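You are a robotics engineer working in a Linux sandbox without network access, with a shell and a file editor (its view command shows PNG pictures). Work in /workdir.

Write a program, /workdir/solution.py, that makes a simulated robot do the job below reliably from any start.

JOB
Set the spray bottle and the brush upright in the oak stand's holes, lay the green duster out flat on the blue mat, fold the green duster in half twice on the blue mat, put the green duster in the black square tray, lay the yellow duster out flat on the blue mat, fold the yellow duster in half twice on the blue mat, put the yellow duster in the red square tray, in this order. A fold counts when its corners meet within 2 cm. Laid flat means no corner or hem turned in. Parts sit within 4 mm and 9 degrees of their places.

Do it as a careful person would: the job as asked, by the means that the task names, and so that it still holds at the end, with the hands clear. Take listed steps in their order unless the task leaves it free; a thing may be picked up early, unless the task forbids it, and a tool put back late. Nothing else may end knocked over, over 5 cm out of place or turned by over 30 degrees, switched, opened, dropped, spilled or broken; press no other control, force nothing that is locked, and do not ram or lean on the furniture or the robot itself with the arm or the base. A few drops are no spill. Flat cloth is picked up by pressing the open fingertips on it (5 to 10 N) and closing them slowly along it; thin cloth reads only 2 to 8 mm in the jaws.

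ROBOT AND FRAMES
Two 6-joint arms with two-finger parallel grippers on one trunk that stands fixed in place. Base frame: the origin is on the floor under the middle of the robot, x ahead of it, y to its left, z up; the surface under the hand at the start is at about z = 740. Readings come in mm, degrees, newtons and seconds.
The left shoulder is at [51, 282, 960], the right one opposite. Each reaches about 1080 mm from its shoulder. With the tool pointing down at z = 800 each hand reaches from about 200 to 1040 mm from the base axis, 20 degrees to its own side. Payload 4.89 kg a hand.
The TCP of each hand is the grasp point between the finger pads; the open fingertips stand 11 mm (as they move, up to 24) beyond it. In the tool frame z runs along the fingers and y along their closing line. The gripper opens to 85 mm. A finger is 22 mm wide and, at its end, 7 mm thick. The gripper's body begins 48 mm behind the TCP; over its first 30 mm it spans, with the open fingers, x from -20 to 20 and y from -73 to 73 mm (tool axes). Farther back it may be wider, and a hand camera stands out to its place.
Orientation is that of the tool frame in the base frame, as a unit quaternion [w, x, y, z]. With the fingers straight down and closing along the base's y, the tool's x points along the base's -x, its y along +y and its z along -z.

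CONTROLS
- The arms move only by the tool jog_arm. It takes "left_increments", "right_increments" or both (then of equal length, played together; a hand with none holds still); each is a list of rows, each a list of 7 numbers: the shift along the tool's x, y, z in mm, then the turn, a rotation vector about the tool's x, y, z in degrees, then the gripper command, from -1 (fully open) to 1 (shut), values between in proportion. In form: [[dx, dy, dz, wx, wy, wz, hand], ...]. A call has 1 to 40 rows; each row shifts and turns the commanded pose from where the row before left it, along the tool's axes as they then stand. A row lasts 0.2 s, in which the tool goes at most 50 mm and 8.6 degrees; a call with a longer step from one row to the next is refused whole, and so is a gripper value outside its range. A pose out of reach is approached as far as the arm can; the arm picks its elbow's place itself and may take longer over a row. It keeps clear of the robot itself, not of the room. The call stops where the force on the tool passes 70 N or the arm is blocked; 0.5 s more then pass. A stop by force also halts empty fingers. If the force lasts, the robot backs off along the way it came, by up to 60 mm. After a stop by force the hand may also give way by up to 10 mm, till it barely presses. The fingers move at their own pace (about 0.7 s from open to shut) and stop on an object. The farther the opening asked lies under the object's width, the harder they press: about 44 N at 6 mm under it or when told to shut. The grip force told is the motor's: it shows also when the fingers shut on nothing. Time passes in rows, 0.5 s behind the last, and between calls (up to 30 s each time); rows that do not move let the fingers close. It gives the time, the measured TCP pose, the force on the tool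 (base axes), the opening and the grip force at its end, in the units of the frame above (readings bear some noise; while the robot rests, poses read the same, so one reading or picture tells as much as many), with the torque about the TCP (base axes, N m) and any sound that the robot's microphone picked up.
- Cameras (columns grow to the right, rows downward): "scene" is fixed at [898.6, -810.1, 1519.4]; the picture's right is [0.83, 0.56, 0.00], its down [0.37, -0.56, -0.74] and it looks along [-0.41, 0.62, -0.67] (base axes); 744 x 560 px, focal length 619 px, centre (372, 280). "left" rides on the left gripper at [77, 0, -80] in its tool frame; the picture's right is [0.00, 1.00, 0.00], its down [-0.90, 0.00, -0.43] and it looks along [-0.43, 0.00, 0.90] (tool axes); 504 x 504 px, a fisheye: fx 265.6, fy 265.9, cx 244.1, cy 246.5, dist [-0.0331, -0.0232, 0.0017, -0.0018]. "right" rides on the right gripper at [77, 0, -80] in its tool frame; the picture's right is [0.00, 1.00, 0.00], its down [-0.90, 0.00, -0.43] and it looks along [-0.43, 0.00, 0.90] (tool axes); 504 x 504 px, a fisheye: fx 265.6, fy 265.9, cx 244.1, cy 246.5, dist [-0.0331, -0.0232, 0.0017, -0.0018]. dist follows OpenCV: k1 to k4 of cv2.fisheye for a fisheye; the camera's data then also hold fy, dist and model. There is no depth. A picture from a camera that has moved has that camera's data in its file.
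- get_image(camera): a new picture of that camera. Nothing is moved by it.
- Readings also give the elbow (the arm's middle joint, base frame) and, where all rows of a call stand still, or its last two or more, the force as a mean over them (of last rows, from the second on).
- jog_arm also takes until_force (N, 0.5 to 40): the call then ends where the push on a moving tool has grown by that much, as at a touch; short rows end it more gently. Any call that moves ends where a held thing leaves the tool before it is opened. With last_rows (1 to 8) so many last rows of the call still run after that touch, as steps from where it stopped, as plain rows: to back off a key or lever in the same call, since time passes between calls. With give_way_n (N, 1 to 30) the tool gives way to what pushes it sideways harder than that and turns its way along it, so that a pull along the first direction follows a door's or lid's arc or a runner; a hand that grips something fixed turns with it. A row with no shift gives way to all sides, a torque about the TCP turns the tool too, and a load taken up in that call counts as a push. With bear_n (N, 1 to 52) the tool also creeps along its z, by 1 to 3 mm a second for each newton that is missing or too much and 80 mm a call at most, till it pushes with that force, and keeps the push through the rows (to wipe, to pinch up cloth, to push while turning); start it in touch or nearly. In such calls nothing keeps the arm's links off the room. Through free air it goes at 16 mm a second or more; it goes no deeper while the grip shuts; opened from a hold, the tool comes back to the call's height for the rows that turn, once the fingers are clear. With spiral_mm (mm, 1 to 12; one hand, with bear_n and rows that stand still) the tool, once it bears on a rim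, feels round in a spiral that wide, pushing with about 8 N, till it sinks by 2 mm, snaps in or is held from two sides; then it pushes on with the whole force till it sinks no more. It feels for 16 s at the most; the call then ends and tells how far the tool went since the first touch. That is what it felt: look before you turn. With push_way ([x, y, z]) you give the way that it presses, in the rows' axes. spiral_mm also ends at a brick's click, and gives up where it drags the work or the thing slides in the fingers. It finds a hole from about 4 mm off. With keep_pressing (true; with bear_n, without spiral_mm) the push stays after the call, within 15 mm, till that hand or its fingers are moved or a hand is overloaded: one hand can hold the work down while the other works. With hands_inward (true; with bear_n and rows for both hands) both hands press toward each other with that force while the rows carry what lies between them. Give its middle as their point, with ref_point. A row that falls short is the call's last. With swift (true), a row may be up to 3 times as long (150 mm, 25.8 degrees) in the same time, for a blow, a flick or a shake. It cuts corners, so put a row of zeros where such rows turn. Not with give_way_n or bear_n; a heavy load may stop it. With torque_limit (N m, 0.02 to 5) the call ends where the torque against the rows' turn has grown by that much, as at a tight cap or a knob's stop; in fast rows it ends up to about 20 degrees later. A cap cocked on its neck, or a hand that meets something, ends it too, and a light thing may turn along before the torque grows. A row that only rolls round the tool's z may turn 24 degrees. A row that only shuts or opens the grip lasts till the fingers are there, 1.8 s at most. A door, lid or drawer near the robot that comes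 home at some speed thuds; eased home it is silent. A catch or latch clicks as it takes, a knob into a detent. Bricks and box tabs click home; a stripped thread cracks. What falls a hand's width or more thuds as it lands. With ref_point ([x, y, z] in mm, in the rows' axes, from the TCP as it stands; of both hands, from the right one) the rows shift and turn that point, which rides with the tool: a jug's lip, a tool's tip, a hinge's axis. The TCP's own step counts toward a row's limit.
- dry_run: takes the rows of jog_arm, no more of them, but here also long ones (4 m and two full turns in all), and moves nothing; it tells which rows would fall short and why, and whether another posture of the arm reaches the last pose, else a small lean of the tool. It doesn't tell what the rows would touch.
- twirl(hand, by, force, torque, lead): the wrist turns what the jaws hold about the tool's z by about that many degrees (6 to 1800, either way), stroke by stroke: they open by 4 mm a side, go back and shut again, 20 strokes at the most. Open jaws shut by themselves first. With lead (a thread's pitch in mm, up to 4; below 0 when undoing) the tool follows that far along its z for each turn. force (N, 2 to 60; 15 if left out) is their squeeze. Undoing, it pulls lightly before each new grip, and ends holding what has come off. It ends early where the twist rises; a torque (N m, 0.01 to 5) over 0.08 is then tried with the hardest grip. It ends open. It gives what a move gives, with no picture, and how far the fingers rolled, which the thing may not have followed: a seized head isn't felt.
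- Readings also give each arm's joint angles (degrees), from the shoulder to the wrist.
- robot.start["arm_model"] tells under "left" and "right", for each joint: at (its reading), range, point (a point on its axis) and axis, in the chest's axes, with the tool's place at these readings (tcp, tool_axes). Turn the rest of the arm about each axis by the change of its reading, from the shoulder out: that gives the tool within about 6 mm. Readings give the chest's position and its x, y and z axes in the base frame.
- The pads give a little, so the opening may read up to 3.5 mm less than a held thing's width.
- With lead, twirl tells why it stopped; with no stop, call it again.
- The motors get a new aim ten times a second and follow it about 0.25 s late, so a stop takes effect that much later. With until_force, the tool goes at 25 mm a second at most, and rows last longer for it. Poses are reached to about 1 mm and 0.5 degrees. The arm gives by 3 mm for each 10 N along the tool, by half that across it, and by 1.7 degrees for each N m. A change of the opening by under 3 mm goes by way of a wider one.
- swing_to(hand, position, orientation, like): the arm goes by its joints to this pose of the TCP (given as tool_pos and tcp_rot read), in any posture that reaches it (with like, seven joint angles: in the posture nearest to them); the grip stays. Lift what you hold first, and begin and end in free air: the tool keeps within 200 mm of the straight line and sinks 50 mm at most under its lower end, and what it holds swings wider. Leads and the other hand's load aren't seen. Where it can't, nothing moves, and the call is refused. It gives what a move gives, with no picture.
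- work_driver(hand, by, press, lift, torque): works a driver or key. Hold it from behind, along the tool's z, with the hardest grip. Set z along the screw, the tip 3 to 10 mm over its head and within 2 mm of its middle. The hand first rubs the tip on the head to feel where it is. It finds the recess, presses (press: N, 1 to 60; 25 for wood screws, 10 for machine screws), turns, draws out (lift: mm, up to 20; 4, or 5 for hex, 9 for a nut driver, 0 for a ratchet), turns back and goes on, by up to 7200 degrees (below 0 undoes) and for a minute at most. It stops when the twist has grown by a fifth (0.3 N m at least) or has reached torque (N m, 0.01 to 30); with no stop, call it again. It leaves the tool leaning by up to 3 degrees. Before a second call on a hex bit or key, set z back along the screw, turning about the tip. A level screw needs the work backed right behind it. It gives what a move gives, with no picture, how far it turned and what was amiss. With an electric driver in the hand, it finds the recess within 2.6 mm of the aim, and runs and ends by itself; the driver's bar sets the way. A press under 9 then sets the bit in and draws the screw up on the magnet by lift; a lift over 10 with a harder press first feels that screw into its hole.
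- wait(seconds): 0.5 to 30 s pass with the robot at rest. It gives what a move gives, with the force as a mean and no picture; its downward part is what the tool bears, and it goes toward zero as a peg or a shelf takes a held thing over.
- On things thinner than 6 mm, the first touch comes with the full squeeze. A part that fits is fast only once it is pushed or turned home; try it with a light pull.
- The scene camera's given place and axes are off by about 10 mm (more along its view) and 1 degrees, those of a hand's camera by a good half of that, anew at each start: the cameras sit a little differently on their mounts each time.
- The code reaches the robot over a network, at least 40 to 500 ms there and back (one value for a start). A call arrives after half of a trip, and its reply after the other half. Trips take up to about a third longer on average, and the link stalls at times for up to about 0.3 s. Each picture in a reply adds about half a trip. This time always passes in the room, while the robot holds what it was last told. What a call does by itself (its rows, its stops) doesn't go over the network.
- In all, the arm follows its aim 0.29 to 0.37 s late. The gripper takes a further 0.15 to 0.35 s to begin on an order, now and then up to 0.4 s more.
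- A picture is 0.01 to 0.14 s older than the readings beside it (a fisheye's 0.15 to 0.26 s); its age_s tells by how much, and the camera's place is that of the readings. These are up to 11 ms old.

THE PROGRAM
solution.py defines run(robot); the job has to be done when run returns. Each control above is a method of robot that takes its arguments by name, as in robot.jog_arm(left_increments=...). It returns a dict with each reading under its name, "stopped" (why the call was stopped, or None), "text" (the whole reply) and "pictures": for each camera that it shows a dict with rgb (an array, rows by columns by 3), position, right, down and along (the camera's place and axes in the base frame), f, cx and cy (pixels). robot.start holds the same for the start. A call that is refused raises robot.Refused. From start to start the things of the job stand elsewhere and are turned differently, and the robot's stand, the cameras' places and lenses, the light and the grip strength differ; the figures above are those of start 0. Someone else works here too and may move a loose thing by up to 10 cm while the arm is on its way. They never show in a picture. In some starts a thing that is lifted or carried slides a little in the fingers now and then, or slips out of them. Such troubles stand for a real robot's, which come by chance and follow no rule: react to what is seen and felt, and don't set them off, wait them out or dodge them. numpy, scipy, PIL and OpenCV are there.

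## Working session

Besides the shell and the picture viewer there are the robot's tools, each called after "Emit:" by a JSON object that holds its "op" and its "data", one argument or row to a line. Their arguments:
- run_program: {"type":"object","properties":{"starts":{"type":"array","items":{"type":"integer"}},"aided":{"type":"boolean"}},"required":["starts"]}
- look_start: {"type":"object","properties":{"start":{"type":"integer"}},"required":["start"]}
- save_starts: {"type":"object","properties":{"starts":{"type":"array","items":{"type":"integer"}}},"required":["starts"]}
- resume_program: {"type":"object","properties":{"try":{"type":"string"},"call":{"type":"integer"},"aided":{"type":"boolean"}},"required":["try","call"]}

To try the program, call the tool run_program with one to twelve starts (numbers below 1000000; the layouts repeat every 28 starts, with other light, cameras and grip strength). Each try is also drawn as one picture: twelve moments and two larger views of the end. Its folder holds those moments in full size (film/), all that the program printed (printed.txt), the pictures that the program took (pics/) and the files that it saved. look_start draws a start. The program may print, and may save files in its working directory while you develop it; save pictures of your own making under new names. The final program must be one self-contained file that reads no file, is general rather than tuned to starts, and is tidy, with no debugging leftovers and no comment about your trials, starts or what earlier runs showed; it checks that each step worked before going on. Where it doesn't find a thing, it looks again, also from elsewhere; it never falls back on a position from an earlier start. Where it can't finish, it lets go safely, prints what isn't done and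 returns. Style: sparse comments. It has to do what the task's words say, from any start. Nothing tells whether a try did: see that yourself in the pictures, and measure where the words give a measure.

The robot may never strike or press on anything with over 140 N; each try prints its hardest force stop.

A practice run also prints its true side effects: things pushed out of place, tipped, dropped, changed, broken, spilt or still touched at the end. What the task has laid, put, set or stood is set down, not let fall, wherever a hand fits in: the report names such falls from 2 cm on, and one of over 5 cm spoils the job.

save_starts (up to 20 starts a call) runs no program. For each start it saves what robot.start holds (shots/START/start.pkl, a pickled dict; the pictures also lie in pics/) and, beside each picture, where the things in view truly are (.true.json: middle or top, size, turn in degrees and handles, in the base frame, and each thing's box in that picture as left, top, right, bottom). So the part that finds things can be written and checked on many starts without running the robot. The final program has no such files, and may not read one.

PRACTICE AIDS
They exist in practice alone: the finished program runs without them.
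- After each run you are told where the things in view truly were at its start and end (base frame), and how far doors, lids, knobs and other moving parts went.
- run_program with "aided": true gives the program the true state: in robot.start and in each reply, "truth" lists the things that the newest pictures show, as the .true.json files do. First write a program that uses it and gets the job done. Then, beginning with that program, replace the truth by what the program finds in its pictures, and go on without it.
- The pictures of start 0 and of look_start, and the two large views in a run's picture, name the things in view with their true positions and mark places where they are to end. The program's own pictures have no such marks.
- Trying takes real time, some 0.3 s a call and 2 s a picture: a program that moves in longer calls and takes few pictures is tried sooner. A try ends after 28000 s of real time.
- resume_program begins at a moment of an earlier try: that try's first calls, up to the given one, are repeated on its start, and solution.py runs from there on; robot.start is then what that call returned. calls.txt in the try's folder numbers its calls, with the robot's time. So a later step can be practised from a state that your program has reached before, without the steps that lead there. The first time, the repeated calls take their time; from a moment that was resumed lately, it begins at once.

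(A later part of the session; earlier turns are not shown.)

View /workdir/v/n.png

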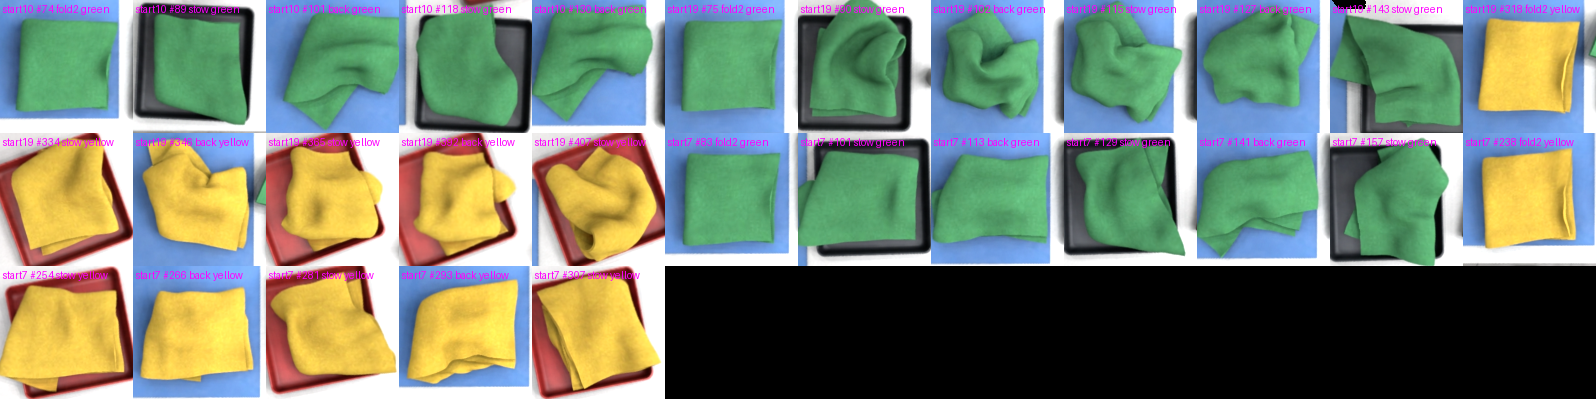

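View /workdir/v/m.png

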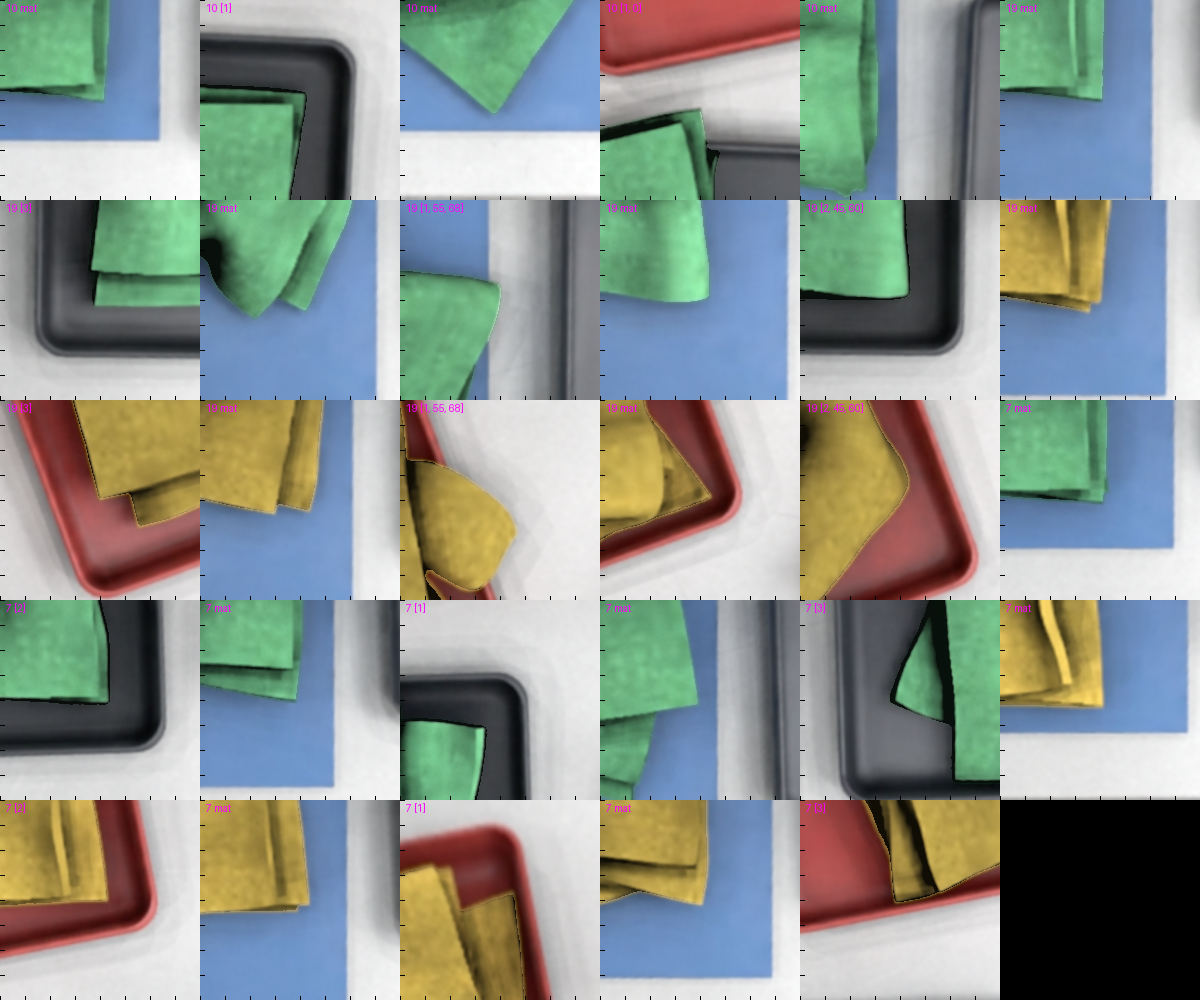

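```bash
cd /workdir/dev && ls && cat mk.sh && cat par.py && cat p1_base.py && cat p3_motion.py
```

```text
cal.pkl
cam.py
cl.sh
colstat.py
cor.py
dbg.py
e1.py
e2.py
e3.py
e4.py
e5.py
e6.py
e7.py
f2v.py
lg.sh
m_cloth.py
m_f1.py
m_f2.py
m_items.py
m_loop.py
m_sp.py
m_x1.py
mk.sh
mont.py
old2_p5.py
old_p5.py
p1_base.py
p2_vision.py
p3_motion.py
p4_items.py
p5_cloth.py
par.py
seq.py
sheets.py
shots.py
t_cal.py
t_find.py
t_ortho.py
top.py
xlib.py
cd /workdir/dev; cat p1_base.py par.py p2_vision.py p3_motion.py p4_items.py p5_cloth.py dbg.py $1 > ../solution.py; python3 -c "exec(open(\"../solution.py\").read())"; date

P = dict(w=36, d=26, side=0, w1=30, d1=19.5, in1=30, short1=19, skew1=1, bias=6, arc1=102.5, tilt1=30, gap=30, span1=130.5, gain1=1.0, tol1=2,
         in2=55, w2=38, d2=27, t2=10, f2=9, least2=4, shut2=0, short2=8, pull2=0, z2=770, arc2=94.5, tilt2=25, span2=142, gain2=0.6, tol2=3,
         k2=1.5, w3=60, d3=45, t3=0, f3=7, back3=8, gap3=32, lean3=0, press3=4, f4=4,
         lay3=((115, 876), (110, 836), (60, 795), (25, 768), (0, 759)))

P.update(edge=0, shut3=0)

"""Seats the spray bottle and the brush, then lays out, folds and stows both dusters."""
import cv2
import numpy as np
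from scipy.optimize import least_squares
from scipy.spatial.transform import Rotation

TABLE, MAT, HOLE_FLOOR, TRAY_RIM, STAND_TOP = 740.0, 742.0, 748.0, 760.0, 772.0
ITEMS = {  # sizes are radii; "hole" is the hole's place along the stand
    "spray bottle": dict(colour="teal", height=100.0, top=99.0, crown=9.0, body=16.0, grip=66.0, hole=24.0, bore=17.3),
    "brush": dict(colour="brown", height=81.0, top=78.0, crown=14.0, body=14.5, grip=57.0, hole=-28.0, bore=13.3),
}
HANDS = ("left", "right")
SIDE = {"left": 1, "right": -1}
LENS = np.array([77.0, 0.0, -80.0])
PARK = {"left": np.array([430.0, 400.0, 1000.0]), "right": np.array([400.0, -520.0, 1000.0])}
STRETCH = 798.0
WALL = 600.0  # the side wall, from the mat's middle
UP = np.array([0.0, 0.0, 1.0])


class Unfinished(Exception):
    pass


# ---------------------------------------------------------------- geometry

def unit(v):
    v = np.asarray(v, float)
    return v / (np.linalg.norm(v) + 1e-12)


def dist(a, b):
    return float(np.linalg.norm(np.subtract(a, b)))


def heading(v):
    return float(np.degrees(np.arctan2(v[1], v[0])))


def toward(a):
    return np.array([np.cos(np.radians(a)), np.sin(np.radians(a))])


def perp(v):
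    return np.array([-v[1], v[0]])


def wrap(a, period=360):
    return (a + period / 2) % period - period / 2


def at(xy, z):
    return np.array([xy[0], xy[1], z], float)


def turn(v):
    return Rotation.from_rotvec(np.asarray(v, float), degrees=True).as_matrix()


def rotvec(R):
    return Rotation.from_matrix(R).as_rotvec(degrees=True)


def down(yaw=0.0):
    return turn([0, 0, yaw]) @ np.diag([-1.0, 1.0, -1.0])


def lean(R, way, angle):
    """Tilts the fingers toward a level direction."""
    return turn(np.array([way[1], -way[0], 0.0]) * angle) @ R


def tip(width):
    """How far the fingertips stand beyond the TCP."""
    return float(np.interp(width, [0, 20, 35, 50, 70, 85], [24, 23.7, 22.5, 20.3, 16, 11]))


def gripper_parts(width, margin=0):
    """Points over the pads, links, body, camera and rear box, in the tool's frame."""
    def block(x, y, z):
        axes = [np.linspace(min(a) - margin, max(a) + margin, 4) for a in (x, y, z)]
        return np.stack(np.meshgrid(*axes), -1).reshape(-1, 3)

    w, end = width / 2, tip(width)
    parts = [block((-11, 11), (s * w, s * (w + 12)), (end - 38, end)) for s in (1, -1)]
    parts += [block((-18, 18), (s * w, s * (w + 28)), (-48, end - 38)) for s in (1, -1)]
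    return parts + [block((-20, 20), (-73, 73), (-78, -48)), block((55, 100), (-22, 22), (-110, -70)),
                    block((-75, 40), (-40, 40), (-130, -85))]


def posture(hand, p, R):
    """The arm's stretch (817 is straight) and the place of its first wrist joint."""
    s = SIDE[hand]
    base = np.array([60.0, 420.0 * s, 960.0])
    centre = p - 242 * R[:, 2]
    d = centre - base
    a = np.arctan2(d[1], d[0]) + s * np.arcsin(min(1.0, 133.5 / np.hypot(d[0], d[1])))
    ahead, across = np.array([np.cos(a), np.sin(a), 0]), np.array([-np.sin(a), np.cos(a), 0])
    wrist = centre - 100 * unit(np.cross(R[:, 2], across)) + s * 127 * across
    return float(np.hypot((wrist - base) @ ahead, wrist[2] - base[2])), wrist


# ------------------------------------------------------------------ motion

class Blocked(Exception):
    pass


def way(p=None, R=None, width=None, rows=1):
    """A waypoint; None keeps what the hand has."""
    return p, R, width, rows


def within(hand, p, R, limit=STRETCH):
    """The nearest place toward the shoulder that the arm reaches."""
    p = np.array(p, float)
    while posture(hand, p, R)[0] > limit:
        p -= 2 * unit(p - 242 * R[:, 2] - [60, 420 * SIDE[hand], 960]) * [1, 1, 0.3]
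    return p


class Arms:
    """Keeps each hand's commanded pose and turns waypoints into rows."""

    def __init__(self, robot):
        self.robot, self.state = robot, dict(robot.start)
        self.aim = {h: (*self.pose(h), 85.0) for h in HANDS}
        self.mount = {h: np.zeros(6) for h in HANDS}
        self.tint = {h: None for h in HANDS}

    def pose(self, hand):
        w, x, y, z = self.state[hand + "_tcp_rot"]
        return np.array(self.state[hand + "_tool_pos"], float), Rotation.from_quat([x, y, z, w]).as_matrix()

    def width(self, hand):
        return self.state[hand + "_grip_width"]

    def move(self, plans, step=48.0, **options):
        """Plays equally long lists of waypoints together; tells whether the call was stopped."""
        rows = {h: [] for h in plans}
        for ways in zip(*plans.values()):
            legs, n = {}, 1
            for h, (p, R, w, least) in zip(plans, ways):
                p0, R0, w0 = self.aim[h]
                R, w = R0 if R is None else R, w0 if w is None else w
                p = p0 if p is None else within(h, p, R, STRETCH + 12)
                self.aim[h] = p, R, w
                legs[h] = (p - p0, R0, rotvec(R0.T @ R), w0, w)
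                n = max(n, least, int(np.ceil(max(dist(p, p0) / step, np.linalg.norm(legs[h][2]) / 8.4))))
            for h, (shift, R0, spin, w0, w) in legs.items():
                for i in range(n):
                    grip = np.clip(1 - 2 * (w0 + (w - w0) * (i + 1) / n) / 85, -1, 1)
                    rows[h].append(np.r_[shift @ R0 @ turn(spin * i / n) / n, spin / n, grip].tolist())
        stopped = None
        for first in range(0, len(rows[h]), 40):
            reply = self.robot.jog_arm(**{h + "_increments": r[first:first + 40] for h, r in rows.items()}, **options)
            self.state.update(reply)
            stopped = reply["stopped"]
            if stopped:
                break
        for h in plans:
            (p, R), (p0, R0, w) = self.pose(h), self.aim[h]
            if not stopped and not options and dist(p, p0) > 30:
                stopped = f"the {h} hand fell short"
            strayed = np.linalg.norm(rotvec(R.T @ R0)) > (2 if options else 0.7)
            self.aim[h] = (p if stopped or options else p + np.clip(p0 - p, -2, 2), R if strayed else R0, w)
        if stopped and not options:
            raise Blocked(stopped)
        return stopped

    def go(self, hand, p=None, R=None, width=None, rows=1, **options):
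        return self.move({hand: [way(p, R, width, rows)]}, **options)

    def settle(self, goals):
        """Trims the hands' level positions to a fraction of a millimetre."""
        for _ in range(4):
            misses = {h: at(p[:2] - self.pose(h)[0][:2], 0) for h, p in goals.items()}
            plans = {h: [way(self.aim[h][0] + m), way()] for h, m in misses.items() if np.linalg.norm(m) > 0.45}
            if not plans:
                break
            self.move(plans)

    def look(self, hand):
        reply = self.robot.get_image(camera=hand)
        self.state.update(reply)
        view = View(reply["pictures"][hand], self.mount[hand], self.tint[hand])
        view.hide(*self.pose(hand), min(self.width(hand), 85))
        return view

    def look_from(self, hand, lens, yaw=0.0, pitch=0.0, width=None):
        """Takes a picture with the lens at that place, or as near to it as the arm reaches."""
        R = lean(down(yaw), toward(yaw), pitch)
        self.move({hand: [way(within(hand, lens - R @ LENS, R), R, width), way(rows=2)]})
        return self.look(hand)

    def rise(self, hands, z):
        low = [h for h in hands if self.aim[h][0][2] < z - 5]
        if low:
            self.move({h: [way(at(self.aim[h][0], z))] for h in low})

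    def park(self, *hands):
        away = [h for h in hands if dist(self.aim[h][0], PARK[h]) > 20]
        self.rise(away, 890)
        if away:
            self.move({h: [way(PARK[h], down(), 85)] for h in away})
```

```bash
cd /workdir/dev && cat p2_vision.py
```

```text
# ------------------------------------------------------------------ vision

COLOURS = {  # hue from, hue to, least saturation, least value
    "blue": (203, 232, 0.30, 0.25), "green": (105, 168, 0.22, 0.08), "yellow": (36.5, 62, 0.42, 0.12),
    "red": (345, 372, 0.42, 0.15), "oak": (18, 38, 0.27, 0.15), "teal": (172, 203, 0.27, 0.20),
}


class View:
    """One hand-camera picture with its pose, corrected for the camera's seat on its mount."""

    def __init__(self, pic, mount, tint=None):
        self.pic = pic
        self.place(mount)
        rgb = cv2.GaussianBlur(pic["rgb"].astype(np.float32), (0, 0), 0.7)
        rows, cols = np.indices(rgb.shape[:2])
        self.clear = (np.hypot(cols - pic["cx"], rows - pic["cy"]) < 250)
        if tint is None:
            low = rgb.min(2)
            tint = np.median(rgb[low >= np.percentile(low, 92)], 0)
        self.tint = tint / tint.mean()
        rgb /= self.tint
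        self.rgb = (rgb / np.percentile(rgb.min(2), 96)).astype(np.float32)

    def place(self, mount):
        axes = np.column_stack([self.pic[k] for k in ("right", "down", "along")])
        self.pos = np.asarray(self.pic["position"], float) + axes @ mount[:3]
        self.axes = axes @ turn(mount[3:])

    def hide(self, p, R, width):
        """Marks the gripper's own image as unseen."""
        hidden = np.zeros(self.clear.shape, np.uint8)
        for part in gripper_parts(width, 3)[:5]:
            hull = cv2.convexHull(np.int32(self.pixel(p + part @ R.T)))
            cv2.fillConvexPoly(hidden, hull, 1)
        self.clear &= hidden == 0

    def bend(self, a):
        k = self.pic["dist"]
        return a * (1 + a**2 * (k[0] + a**2 * (k[1] + a**2 * (k[2] + a**2 * k[3]))))

    def pixel(self, points):
        c = (np.asarray(points, float) - self.pos) @ self.axes
        r = np.hypot(c[..., 0], c[..., 1]) + 1e-9
        k = self.bend(np.minimum(np.arctan2(r, c[..., 2]), 1.4)) / r
        p = self.pic
        return np.stack([p["cx"] + p["f"] * k * c[..., 0], p["cy"] + p["fy"] * k * c[..., 1]], -1)

    def rays(self, uv):
        """Directions in the camera's own axes."""
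        p, uv = self.pic, np.asarray(uv, float)
        x, y = (uv[..., 0] - p["cx"]) / p["f"], (uv[..., 1] - p["cy"]) / p["fy"]
        r = np.hypot(x, y) + 1e-9
        angles = np.linspace(0, 1.4, 400)
        a = np.interp(r, self.bend(angles), angles)
        return np.stack([np.sin(a) * x / r, np.sin(a) * y / r, np.cos(a)], -1)

    def hit(self, rays, z):
        d = rays @ self.axes.T
        return self.pos[:2] + d[..., :2] * ((z - self.pos[2]) / np.minimum(d[..., 2], -1e-3))[..., None]

    def sample(self, points, image=None):
        uv = self.pixel(points).astype(np.float32)
        flat = uv.reshape(-1, uv.shape[-2], 2)
        out = cv2.remap(self.rgb if image is None else image, flat[..., 0], flat[..., 1], cv2.INTER_LINEAR)
        return out.reshape(uv.shape[:-1] + out.shape[2:])


def hsv(rgb):
    return np.moveaxis(cv2.cvtColor(np.ascontiguousarray(rgb, np.float32), cv2.COLOR_RGB2HSV), -1, 0)


def coloured(rgb, name):
    h, s, v = hsv(rgb)
    if name == "black":
        return (v > 0.02) & (v < 0.55) & ((s < 0.25) | (v < 0.2))
    if name == "brown":
        return (h > 5) & (h < 42) & (s > 0.13) & (s < 0.36) & (v > 0.15) & (v < 0.62)
    h0, h1, s0, v0 = COLOURS[name]
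    return ((h - h0) % 360 < h1 - h0) & (s > s0) & (v > v0)


def disc(r):
    return cv2.getStructuringElement(cv2.MORPH_ELLIPSE, (2 * int(r) + 1,) * 2)


def tidy(mask, gaps=1, specks=1):
    m = cv2.morphologyEx(mask.astype(np.uint8), cv2.MORPH_CLOSE, disc(gaps))
    return cv2.morphologyEx(m, cv2.MORPH_OPEN, disc(specks))


def outlines(mask):
    """Outer contours as (column, row) arrays, the largest first."""
    found = cv2.findContours(mask.astype(np.uint8), cv2.RETR_EXTERNAL, cv2.CHAIN_APPROX_NONE)[0]
    return [c[:, 0] for c in sorted(found, key=cv2.contourArea, reverse=True)]


def mat_rim(view):
    """Rays to the mat's edge, where it borders on the bare table."""
    rgb = cv2.resize(view.rgb, None, fx=2, fy=2, interpolation=cv2.INTER_LINEAR)
    _, s, v = hsv(rgb)
    blue = tidy(coloured(rgb, "blue"), 2, 4) > 0
    if blue.sum() < 20000:
        return np.zeros((0, 3))
    edge = tidy((cv2.dilate(blue.astype(np.uint8), disc(4)) > 0) & (s > 0.55 * np.median(s[blue])), 1, 1)
    other = (v < 0.45) | ((s > 0.3) & ~coloured(rgb, "blue"))
    other = cv2.dilate(tidy(other, 1, 2), disc(10))
    c = outlines(edge)[0][::4]
    c = c[(other[c[:, 1], c[:, 0]] == 0) & (c.min(1) > 8) & (c.max(1) < len(rgb) - 8)]
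    uv = (c - 0.5) / 2
    return view.rays(uv[view.clear[uv[:, 1].astype(int), uv[:, 0].astype(int)]])


def calibrate(views):
    """Fits both cameras' mounts and the mat's rectangle to the mat's edges in all views."""
    rims = [(h, v, mat_rim(v)) for h in HANDS for v in views[h]]
    rims = [r for r in rims if len(r[2]) > 60]
    if any(sum(h == g for g, _, _ in rims) < 2 for h in HANDS):
        return None
    (x, y), size, yaw = cv2.minAreaRect(np.float32(np.vstack([v.hit(r, MAT) for _, v, r in rims])))
    if abs(wrap(yaw, 180)) > 45:
        size = size[::-1]

    def misfit(q):
        u = toward(q[14])
        out = [q[:12] / np.tile([6, 6, 6, 0.7, 0.7, 0.7], 2)]
        for h, v, rays in rims:
            v.place(q[:6] if h == "left" else q[6:12])
            p = v.hit(rays, MAT)
            d = p - q[12:14]
            off = np.maximum(abs(d @ u) - q[15], abs(d @ perp(u)) - q[16])
            height = v.pos[2] - MAT
            out.append(off * 150 * height / (height**2 + ((p - v.pos[:2])**2).sum(1)))
        return np.concatenate(out)

    q = np.r_[np.zeros(12), x, y, wrap(yaw, 90), np.divide(size, 2) - 6]
    for scale in (3.0, 0.4):
        fit = least_squares(misfit, q, loss="soft_l1", f_scale=scale, max_nfev=25)
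        q = fit.x
    misfit(q)
    if np.median(abs(fit.fun)) > 0.5:
        return None
    return {"left": q[:6], "right": q[6:12]}, q[12:14], q[15:17], np.median(abs(fit.fun))


class Chart:
    """A view redrawn as a plan of one level: columns run along x, rows along y."""

    def __init__(self, view, centre, reach, z, step=1.0):
        self.step, self.origin = step, np.asarray(centre[:2], float) - reach
        marks = np.arange(0, 2 * reach + step, step)
        self.xy = self.origin + np.stack(np.meshgrid(marks, marks), -1)
        points = np.dstack([self.xy, np.full(self.xy.shape[:2], z)])
        self.seen = view.sample(points, view.clear.astype(np.float32)) > 0.99
        self.rgb = view.sample(points) * self.seen[..., None]

    def place(self, cells):
        return self.origin + np.asarray(cells) * self.step

    def mask(self, name):
        return coloured(self.rgb, name)

    def shapes(self, mask):
        return [self.place(c) for c in outlines(mask)]


def box_distance(p, a, b):
    return np.maximum(abs(p[..., 0]) - a, abs(p[..., 1]) - b)


def stand_distance(p):
    d = box_distance(p, 55, 30)
    for item in ITEMS.values():
        d = np.maximum(d, item["bore"] - np.hypot(p[..., 0] - item["hole"], p[..., 1]))
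    return d


def local(points, centre, yaw):
    u = toward(yaw)
    return (points - centre) @ np.column_stack([u, perp(u)])


def match(chart, mask, shape, reach, period):
    """Centre, yaw and score of a flat shape, given by its signed distance, in a mask."""
    k = int(round(2.5 / chart.step))
    small = cv2.blur(np.float32(mask) - 0.5 * chart.seen, (k, k))[::k, ::k] * 2
    n = int(reach / (k * chart.step))
    marks = np.arange(-n, n + 1) * k * chart.step
    grid = np.stack(np.meshgrid(marks, marks), -1)
    small = np.pad(small, n).astype(np.float32)
    best = (-1e9,)
    for yaw in np.arange(0, period, 5.0):
        d = shape(local(grid, 0, yaw))
        pattern = np.float32(np.clip(-d / 2, -1, 1) * (d < 12))
        _, score, _, cell = cv2.minMaxLoc(cv2.matchTemplate(small, pattern, cv2.TM_CCORR) / abs(pattern).sum())
        best = max(best, (score, yaw, cell))
    score, yaw, cell = best
    q = np.r_[chart.place(np.multiply(cell, k)), yaw, 0]
    if score > 0.3:
        cells = np.vstack(cv2.findContours(np.uint8(mask), cv2.RETR_LIST, cv2.CHAIN_APPROX_NONE)[0])[:, 0]
        inside = cv2.erode(np.uint8(chart.seen), disc(2), borderValue=0)[cells[:, 1], cells[:, 0]] > 0
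        edge = chart.place(cells[inside])
        for near in (5.0, 2.5):
            edge = edge[abs(shape(local(edge, q[:2], q[2]))) < near]
            if len(edge) < 40:
                return q[:2], q[2], 0.0
            q = least_squares(lambda q: shape(local(edge, q[:2], q[2])) - q[3], q, loss="cauchy", f_scale=near / 5).x
    return q[:2], q[2], score


def find_stand(view, near, reach):
    chart = Chart(view, near, reach, STAND_TOP, 0.5 if reach < 200 else 1.25)
    oak = tidy(chart.mask("oak"), 1, 2) > 0
    if oak.sum() * chart.step**2 < 1200:
        return None
    warmth = chart.rgb[..., 0] - chart.rgb[..., 2]
    face = tidy(oak & (warmth > 0.68 * np.percentile(warmth[oak], 70)), 1, 1)
    centre, yaw, score = match(chart, face, stand_distance, 76, 360)
    return (centre, yaw) if score > 0.45 else None


def find_tray(view, colour, near, reach, behind=None):
    chart = Chart(view, near, reach, TRAY_RIM, 1.25)
    if behind:
        chart.seen &= cv2.dilate(tidy(chart.mask(behind), 2, 2), disc(3)) == 0
    mask = (tidy(chart.mask(colour), 3, 3) > 0) & chart.seen
    centre, yaw, score = match(chart, mask, lambda p: box_distance(p, 85, 85), 135, 90)
    return (centre, wrap(yaw, 90)) if score > (0.4 if behind else 0.78) else None


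def find_tops(view, item, near, reach, z):
    """Places of an upright item's round top, supposed at height z, the likeliest first."""
    r = item["crown"]
    chart = Chart(view, near, reach, z, 0.4 if reach < 100 else 1.0)
    mask = tidy(chart.mask(item["colour"]), 1, 0.55 * r / chart.step)
    found = []
    for rim in chart.shapes(mask):
        size = cv2.contourArea(np.float32(rim)) / (np.pi * r * r)
        if not 0.55 < size < 3.2:
            continue
        away = rim.mean(0) - view.pos[:2]
        slant = np.linalg.norm(away) / (view.pos[2] - z)
        away = unit(away)
        c = rim.mean(0) + away * (((rim - rim.mean(0)) @ away).max() - r)
        arc = rim[(rim - c) @ away > (-0.1 * r if slant > 0.1 else -3 * r)]
        fit = least_squares(lambda q: np.r_[np.linalg.norm(arc - q[:2], axis=1) - q[2], 3 * (q[2] - r)],
                            np.r_[c, r], loss="soft_l1", f_scale=0.5)
        flaw = np.mean(abs(fit.fun)) + abs(fit.x[2] - r) / 2
        if flaw < 1.6:
            found.append((flaw, fit.x[:2]))
    return [c for _, c in sorted(found, key=lambda f: f[0])]


class Sheet:
    """A duster's outline; its corners run near right, far right, far left, near left."""

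    def __init__(self, rim, whole):
        self.rim, self.whole = rim, whole
        m = cv2.moments(np.float32(rim))
        self.area, self.centre = m["m00"], np.array([m["m10"], m["m01"]]) / m["m00"]
        middle, size, yaw = cv2.minAreaRect(np.float32(rim))
        self.middle = np.array(middle)
        self.size = np.array(size if abs(wrap(yaw, 180)) <= 45 else size[::-1])
        self.yaw = wrap(yaw, 90)
        flat = local(rim, self.middle, self.yaw)
        diagonals = np.array([[-1, -1], [1, -1], [1, 1], [-1, 1]])
        scores = flat @ diagonals.T
        self.corners = np.array([rim[s > s.max() - 0.8].mean(0) for s in scores.T])
        self.near = [rim[s > s.max() - 1.5].mean(0) for s in (flat @ [-2.5, -1], flat @ [-2.5, 1])]
        self.sides = np.linalg.norm(np.roll(self.corners, -1, 0) - self.corners, axis=1)
        a, b, c, d = self.corners
        self.shear = (b + c - a - d) @ unit(d - a + c - b) / 2
        quad = np.float32(self.corners)
        self.dent = max(cv2.pointPolygonTest(quad, tuple(map(float, p)), True) for p in rim[::4])
        self.blunt = max(np.ptp(flat[s > s.max() - 11] @ unit(perp(d))) for s, d in zip(scores.T, diagonals))

    def hem(self, near, inward):
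        """Where a finger coming that way meets the outline near a point."""
        d = self.rim - near
        met = (d @ inward)[(abs(d @ perp(inward)) < 10) & (abs(d @ inward) < 45)]
        return near + inward * (np.median(met) if len(met) else 0), inward

    def point(self, away_from):
        """The outline's farthest point from a place, and the way from there into the cloth."""
        p = self.rim[np.argmax(np.linalg.norm(self.rim - away_from, axis=1))]
        return p, unit(self.rim[np.linalg.norm(self.rim - p, axis=1) < 40].mean(0) - p)

    def has_left(self, view, colour, p, z):
        """Tells whether a close view shows the outline round a point somewhere else."""
        chart = Chart(view, p, 50, z)
        known = cv2.fillPoly(np.zeros(chart.seen.shape, np.uint8), [np.int32(self.rim - chart.origin)], 1)
        return cv2.erode(np.uint8((known != tidy(chart.mask(colour), 2, 2)) & chart.seen), disc(8)).sum() > 60


def find_sheet(view, colour, near, reach, z):
    chart = Chart(view, near, reach, z)
    mask = tidy(chart.mask(colour), 2, 2)
    found = outlines(mask)
    if not found or cv2.contourArea(found[0]) < 4000:
        return None
    seen = cv2.erode(np.uint8(chart.seen), disc(2), borderValue=0)
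    return Sheet(chart.place(found[0]), bool(seen[found[0][:, 1], found[0][:, 0]].all()))
```

```bash
cd /workdir/dev && cat p4_items.py && cat dbg.py && cat m_cloth.py
```

```text
# ------------------------------------------------------------ the work place

class Bench:
    """The mat's place, found together with the cameras' mounts."""

    def __init__(self, arms):
        self.arms = arms
        arms.park("right")
        for lens in ([600, 80, 1120], [720, -60, 1120], [720, 220, 1120], [500, 80, 1200]):
            first = arms.look_from("left", lens)
            rim = mat_rim(first)
            if len(rim) > 100:
                break
        else:
            raise Unfinished("the blue mat was not found")
        middle = np.array(cv2.minAreaRect(np.float32(first.hit(rim, MAT)))[0])
        views = {"left": [first], "right": []}
        for shift in (0, 30):
            for h in HANDS:
                s = SIDE[h]
                arms.park(*set(HANDS) - {h})
                for dx, dy, z, yaw, pitch in ((-120, 60, 1080, 0, 0), (-60, 60, 960, -90, 0), (-60, -30, 1020, 70, -15)):
                    views[h].append(arms.look_from(h, at(middle + [dx, (dy + shift) * s], z + shift), yaw * s, pitch))
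            fit = calibrate(views)
            if fit:
                break
        else:
            raise Unfinished("the cameras could not be calibrated on the mat")
        arms.mount, self.mat, self.half = fit[:3]
        arms.tint = {h: np.median([v.tint for v in views[h]], 0) for h in HANDS}

    def survey(self):
        """Views of the table to the right of the mat, from ever other places."""
        self.arms.park("left")
        self.arms.rise(["right"], 900)
        for dx, dy, z in ((-130, -430, 1130), (0, -480, 1100), (-150, -300, 1100), (-200, -560, 1080), (40, -280, 1060)):
            yield self.arms.look_from("right", at(self.mat + [dx, dy], z))


# ------------------------------------------------------- bottle and brush

def hole_place(stand, item):
    return stand[0] + toward(stand[1]) * item["hole"]


def room(p, R, width, posts, held=0.0):
    """The gripper's least distance from upright things, each given as place and top."""
    points = p + np.vstack(gripper_parts(width)) @ R.T
    gaps = [60.0]
    for xy, top in posts:
        gaps.append(np.maximum(np.linalg.norm(points[:, :2] - xy, axis=1) - 16, points[:, 2] - top).min())
        if held:
            gaps.append(max(dist(p[:2], xy) - 32, p[2] - held - top))
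    return min(gaps)


def best_grasp(xy, z, hover, width, pitch, posts):
    """Worth and orientation of the best grasp with that pitch."""
    outward = heading(xy - [60, -420])
    best = (-1e9, down())
    for yaw in outward + np.arange(-100, 101, 10):
        R = lean(down(yaw), toward(yaw), pitch)
        over = max(posture("right", at(xy, h), R)[0] for h in (z, hover)) - STRETCH
        worth = min(room(at(xy, z), R, width, posts), 18) - abs(yaw - outward) / 25 - 2 * max(over, 0)
        best = max(best, (worth, R), key=lambda b: b[0])
    return best


class Seating:
    """Sets the bottle and the brush into the stand with the right hand."""

    def __init__(self, arms, bench):
        self.arms, self.bench = arms, bench
        self.stand, self.spots = None, {}

    def spot(self, view, name, near, reach):
        item = ITEMS[name]
        for c in find_tops(view, item, near, reach, TABLE + item["top"]):
            behind = view.pos[:2] + (c - view.pos[:2]) * (view.pos[2] - STAND_TOP) / (view.pos[2] - TABLE - item["top"])
            if name == "brush" and min(dist(behind, hole_place(self.stand, i)) for i in ITEMS.values()) < 14:
                continue
            if box_distance(local(c, *self.stand), 55, 30) > 0:
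                return c
        return None

    def find(self, names):
        middle = self.bench.mat + [0, -400]
        self.stand, self.spots = None, {}
        for view in self.bench.survey():
            self.stand = self.stand or find_stand(view, middle, 380)
            for name in names:
                if self.stand and self.spots.get(name) is None:
                    self.spots[name] = self.spot(view, name, middle, 380)
            if self.stand and all(self.spots[n] is not None for n in names):
                return
        if not self.stand or self.spots[names[0]] is None:
            raise Unfinished(f"the {names[0] if self.stand else 'oak stand'} was not found")

    def posts(self, name):
        return [(xy, HOLE_FLOOR + ITEMS[n]["height"]) for n, xy in self.spots.items() if n != name and xy is not None]

    def plan(self, name):
        item, posts = ITEMS[name], self.posts(name)
        z, best = TABLE + item["grip"], (-1e9,)
        for pitch in (0, 6, 12, 18, 24):
            pick = best_grasp(self.spots[name], z, TABLE + item["height"] + 36, 2 * item["body"] + 22, pitch, posts)
            put = best_grasp(hole_place(self.stand, item), z + 8, z + 48, 2 * item["body"] + 14, pitch, posts)
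            best = max(best, (min(pick[0], put[0]) - pitch / 3, pick[1], put[1]), key=lambda b: b[0])
        return best[1:]

    def pick(self, name):
        """Grasps the item; gives the orientation planned for setting it down."""
        arms, item = self.arms, ITEMS[name]
        opening, hover = 2 * item["body"] + 22, TABLE + item["height"] + 36
        view = arms.look_from("right", at(self.spots[name] - [20, 0], 985))
        for close in (False, True, True, True):
            seen = self.spot(view, name, self.spots[name], 130)
            if seen is None:
                return None
            moved, self.spots[name] = dist(seen, self.spots[name]), seen
            if close and moved < 4:
                break
            R, R_put = self.plan(name)
            arms.move({"right": [way(at(seen, max(hover, 880)), R, opening), way(at(seen, hover)), way(rows=2)]})
            view = arms.look("right")
        else:
            return None
        goal = arms.aim["right"][0] * [1, 1, 0] + UP * (TABLE + item["grip"])
        if arms.go("right", goal, step=15, until_force=5):
            return None
        arms.settle({"right": (goal[:2] + seen) / 2})
        arms.move({"right": [way(width=2 * item["body"] - 2, rows=4), way(width=0), way(rows=1)]})
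        return R_put if arms.width("right") > item["body"] else None

    def route(self, name, goal, R):
        """Waypoints to above the hole, low and round the other item where that can be."""
        item, posts = ITEMS[name], self.posts(name)
        p0, R0, _ = self.arms.aim["right"]
        detours = [xy + toward(a) * r for xy, _ in posts for r in (75, 110) for a in range(0, 360, 30)]
        routes = []
        for z in (goal[2], TABLE + 115 + item["grip"]):
            for via in [(p0[:2] + goal[:2]) / 2] + detours:
                marks = [at(p0, z), at(via, z), at(goal, z)]
                poses = [(marks[i] + (marks[i + 1] - marks[i]) * t, R0 @ turn(rotvec(R0.T @ R) * (i + t) / 2))
                         for i in (0, 1) for t in np.linspace(0, 1, 9)]
                gap = min(room(p, Q, 32, posts, item["grip"]) for p, Q in poses)
                over = max(posture("right", p, Q)[0] for p, Q in poses) - STRETCH
                cost = dist(*marks[:2]) + dist(*marks[1:]) + 3 * z + 60 * max(12 - gap, 0) + 40 * max(over, 0)
                routes.append((cost, [way(marks[0], rows=3), way(*poses[8]), way(marks[2], R), way(goal)]))
        return min(routes, key=lambda r: r[0])[1]

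    def insert(self, name, R):
        arms, item = self.arms, ITEMS[name]
        hover = STAND_TOP + item["grip"] + 12
        for _ in range(3):
            goal = at(hole_place(self.stand, item), hover)
            arms.move({"right": self.route(name, goal, R) + [way(rows=2)]}, step=25)
            if arms.width("right") < item["body"]:
                return
            self.stand = find_stand(arms.look("right"), self.stand[0], 170) or self.stand
            if dist(hole_place(self.stand, item), goal[:2]) < 8:
                break
            R = self.plan(name)[1]
        goal = at(hole_place(self.stand, item), hover)
        arms.settle({"right": goal})
        arms.go("right", arms.aim["right"][0] - UP * 48, step=5, until_force=5)
        if arms.pose("right")[0][2] - item["grip"] > STAND_TOP - 14:
            R = arms.aim["right"][1]
            arms.go("right", rows=4, bear_n=10, spiral_mm=6, push_way=(-UP @ R).tolist())
        arms.move({"right": [way(width=2 * item["body"] + 14, rows=3), way(rows=2)]})

    def seated(self, name):
        arms, item = self.arms, ITEMS[name]
        view = arms.look_from("right", at(hole_place(self.stand, item) - [70, 0], 990))
        self.stand = find_stand(view, self.stand[0], 170) or self.stand
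        hole = hole_place(self.stand, item)
        return any(dist(c, hole) < 4.5 for c in find_tops(view, item, hole, 50, HOLE_FLOOR + item["top"]))

    def seat(self, name, done):
        arms = self.arms
        for _ in range(5):
            self.find([name] + [n for n in ITEMS if n != name and n not in done])
            self.spots.update({n: hole_place(self.stand, ITEMS[n]) for n in done})
            R = self.pick(name)
            if R is not None:
                self.insert(name, R)
            arms.go("right", width=2 * ITEMS[name]["body"] + 14)
            arms.rise(["right"], 880)
            arms.go("right", width=85)
            if R is not None and self.seated(name):
                return
        raise Unfinished(f"the {name} is not in its hole")



# ---- development hooks
import pickle, json, sys
np.set_printoptions(precision=1, suppress=True, linewidth=200)
LOG = []; TRUTH = {}
def log(*a):
    LOG.append(' '.join(str(x) for x in a)); open('log.txt', 'a').write(LOG[-1] + '\n')
class Spy:
    def __init__(s, r): s.r = r; s.start = r.start; s.Refused = r.Refused; s.n = 0; s.note(r.start)
    def note(s, r):
        tr = r.get('truth')
        if tr:
            for t in (tr['things'] if isinstance(tr, dict) else tr): TRUTH[t['name']] = t
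    def where(s):
        f = sys._getframe(2); o = []
        while f and len(o) < 4 and f.f_code.co_name != 'run':
            if f.f_code.co_name not in ('move', 'moved', 'go', 'look', 'looked', '<genexpr>'): o.append(f'{f.f_code.co_name}:{f.f_lineno}')
            f = f.f_back
        return '<'.join(o)
    def jog_arm(s, **k):
        s.n += 1; r = s.r.jog_arm(**k); o = {a: b for a, b in k.items() if 'increments' not in a}
        log(f'#{s.n} t={r["t"]}', s.where(), o or '', *[f'| {h[0]} {r[h+"_tool_pos"]} F{r[h+"_ft_force"]} w{r[h+"_grip_width"]}' for h in HANDS if h + '_increments' in k], (r['stopped'] or '')[:90],
            ' ~ ' + r['text'][:300].replace('\n', ' / ') if 'spiral_mm' in k else '', *['SOUND ' + l for l in r['text'].split('\n') if 'sound' in l.lower() or 'heard' in l.lower()])
        return r
    def wait(s, **k):
        s.n += 1; return s.r.wait(**k)
    def get_image(s, camera):
        s.n += 1; r = s.r.get_image(camera=camera); s.note(r); log(f"#{s.n} PIC", camera, s.where()); return r
_look = Arms.look
def looked(self, hand):
    v = _look(self, hand)
    pic = {k: x for k, x in v.pic.items() if k != 'rgb'}
    pickle.dump(dict(pic=pic, mount=self.mount[hand], tint=self.tint[hand], pose=self.pose(hand), w=self.width(hand), truth=dict(TRUTH), hand=hand, where=self.robot.where()), open(f'v{self.robot.n:03d}.pkl', 'wb'))
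    return v
Arms.look = looked
def tr(n):
    t = TRUTH.get(n)
    return t and {k: t[k] for k in ('centre', 'top', 'yaw', 'tilt', 'foot_top_z', 'corners', 'top_z') if k in t}

_move = Arms.move
def moved(self, plans, step=48.0, **o):
    last = {}
    for h, ws in plans.items():
        p = self.aim[h][0]
        for w in ws: p = p if w[0] is None else np.asarray(w[0], float)
        last[h] = p
    r = _move(self, plans, step, **o)
    if not o: open('err.txt', 'a').write(''.join(f'{self.robot.n} {h[0]} {self.pose(h)[0] - last[h]} {rotvec(self.pose(h)[1] @ self.aim[h][1].T)}\n' for h in plans))
    return r
Arms.move = moved

def note(tag, colour, s=None):
    t = TRUTH.get(colour + ' duster', {})
    log('NOTE', tag, colour, *([] if s is None else ['c', s.corners.round().astype(int).tolist(), 'sides', s.sides, 'size', s.size, 'area', int(s.area), 'dent %.1f blunt %.0f shear %.0f' % (s.dent, s.blunt, s.shear)]), t.get('top_z'))
def peek(arms, hand, xy, yaw, tag, z=755, back=105, high=95):
    """oblique close-up of xy, the camera looking along yaw"""
    lens = at(xy - toward(yaw) * back, z + high + 45)
    arms.rise([hand], 870)
    v = arms.look_from(hand, lens, yaw, 0, 85); log('PEEK', tag, arms.robot.n, xy, yaw)

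KEYS = {0: [498, 258, 1070], 1: [687, 356, 1018], 2: [520, 210, 1025], 3: [602, 321, 1046], 4: [530, 182, 1063], 5: [543, 139, 1068], 6: [684, 311, 1006], 7: [608, 314, 1041], 8: [527, 190, 1035], 9: [531, 179, 1083], 10: [614, 211, 1086], 11: [610, 207, 1018], 12: [613, 237, 1084], 13: [536, 166, 1078], 14: [526, 193, 1077], 15: [588, 254, 1006], 16: [703, 371, 1052], 17: [550, 238, 1028], 18: [520, 210, 1075], 19: [596, 175, 993], 20: [572, 211, 1006], 21: [650, 272, 1075], 22: [574, 274, 1075], 23: [536, 163, 996], 24: [504, 246, 1064], 25: [625, 281, 1020], 26: [582, 212, 1088], 27: [654, 349, 1090]}
def which(robot): return min(KEYS, key=lambda i: dist(KEYS[i], robot.start['left_tool_pos']))
def both(arms, tag):
    for h in HANDS: arms.look(h); log('SHOT', tag, h)

SHOTS = []
def shot(arms, hands, tag):
    if SHOTS:
        for h in hands: arms.look(h); log('SHOT', tag, h, arms.width(h))

def above(arms, xy, tag, marks=()):
    arms.rise(['right'], 870); arms.look_from('right', at(xy, 900), 0, 0, 85)
    log('TOP', tag, json.dumps([np.round(xy).tolist()] + [np.round(m).tolist() for m in marks]))
VAR = {6: dict(side=0), 19: dict(side=10)}
STO = {10: [dict(edge=1), dict(edge=1, press3=0), dict(edge=0, shut3=7, press3=4)], 19: [dict(edge=3), dict(edge=1, d3=55, w3=68), dict(edge=2, d3=45, w3=60)],
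       7: [dict(edge=2), dict(edge=1), dict(edge=3)]}
COLS = (('green', 'black'), ('yellow', 'red'))
def run(robot):
    P.update(VAR.get(which(robot), {})); log('PAR', P); P0 = dict(P)
    arms = Arms(Spy(robot))
    bench = Bench(arms)
    for colour, tray in COLS:
        try:
            P.update(P0)
            d = Duster(arms, bench, colour, tray)
            for _ in range(4):
                s = s0 = d.lay_flat()
                d.fold_first(s)
                s = s1 = d.see(750, 240); note('fold1', colour, s)
                if s.area < 45000: break
            for _ in range(4):
                d.fold_second(s)
                t = d.find_tray()
                s = d.see(758, 195, 'right'); note('fold2', colour, s)
                if s.area < 25000: break
                s = d.see(750, 240)
            home = s.centre + [20, 0]
            for i, r in enumerate(STO[which(robot)]):
                P.update(r)
                above(arms, s.corners[0], 'mat')
                d.stow(s, t)
                s = d.see(760, 195, 'right'); note('stow', colour, s)
                k = {0: 0, 1: 1, 2: 0, 3: 3}[P['edge']]
                above(arms, s.corners[(4 - k) % 4 if False else k], str(list(r.values())), )
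                if i == 2: break
                turned = {0: 0, 1: 90, 2: 0, 3: -90}[P['edge']]
                s.yaw += turned
                d.ridge(s, home, 0, -90 if turned >= 0 else 90, 72, 8)
                s = d.see(758, 195, 'right'); note('back', colour, s)
        except (Unfinished, Blocked) as e:
            print('FAIL', e); log('FAIL', e); break
    arms.park(*HANDS)
```

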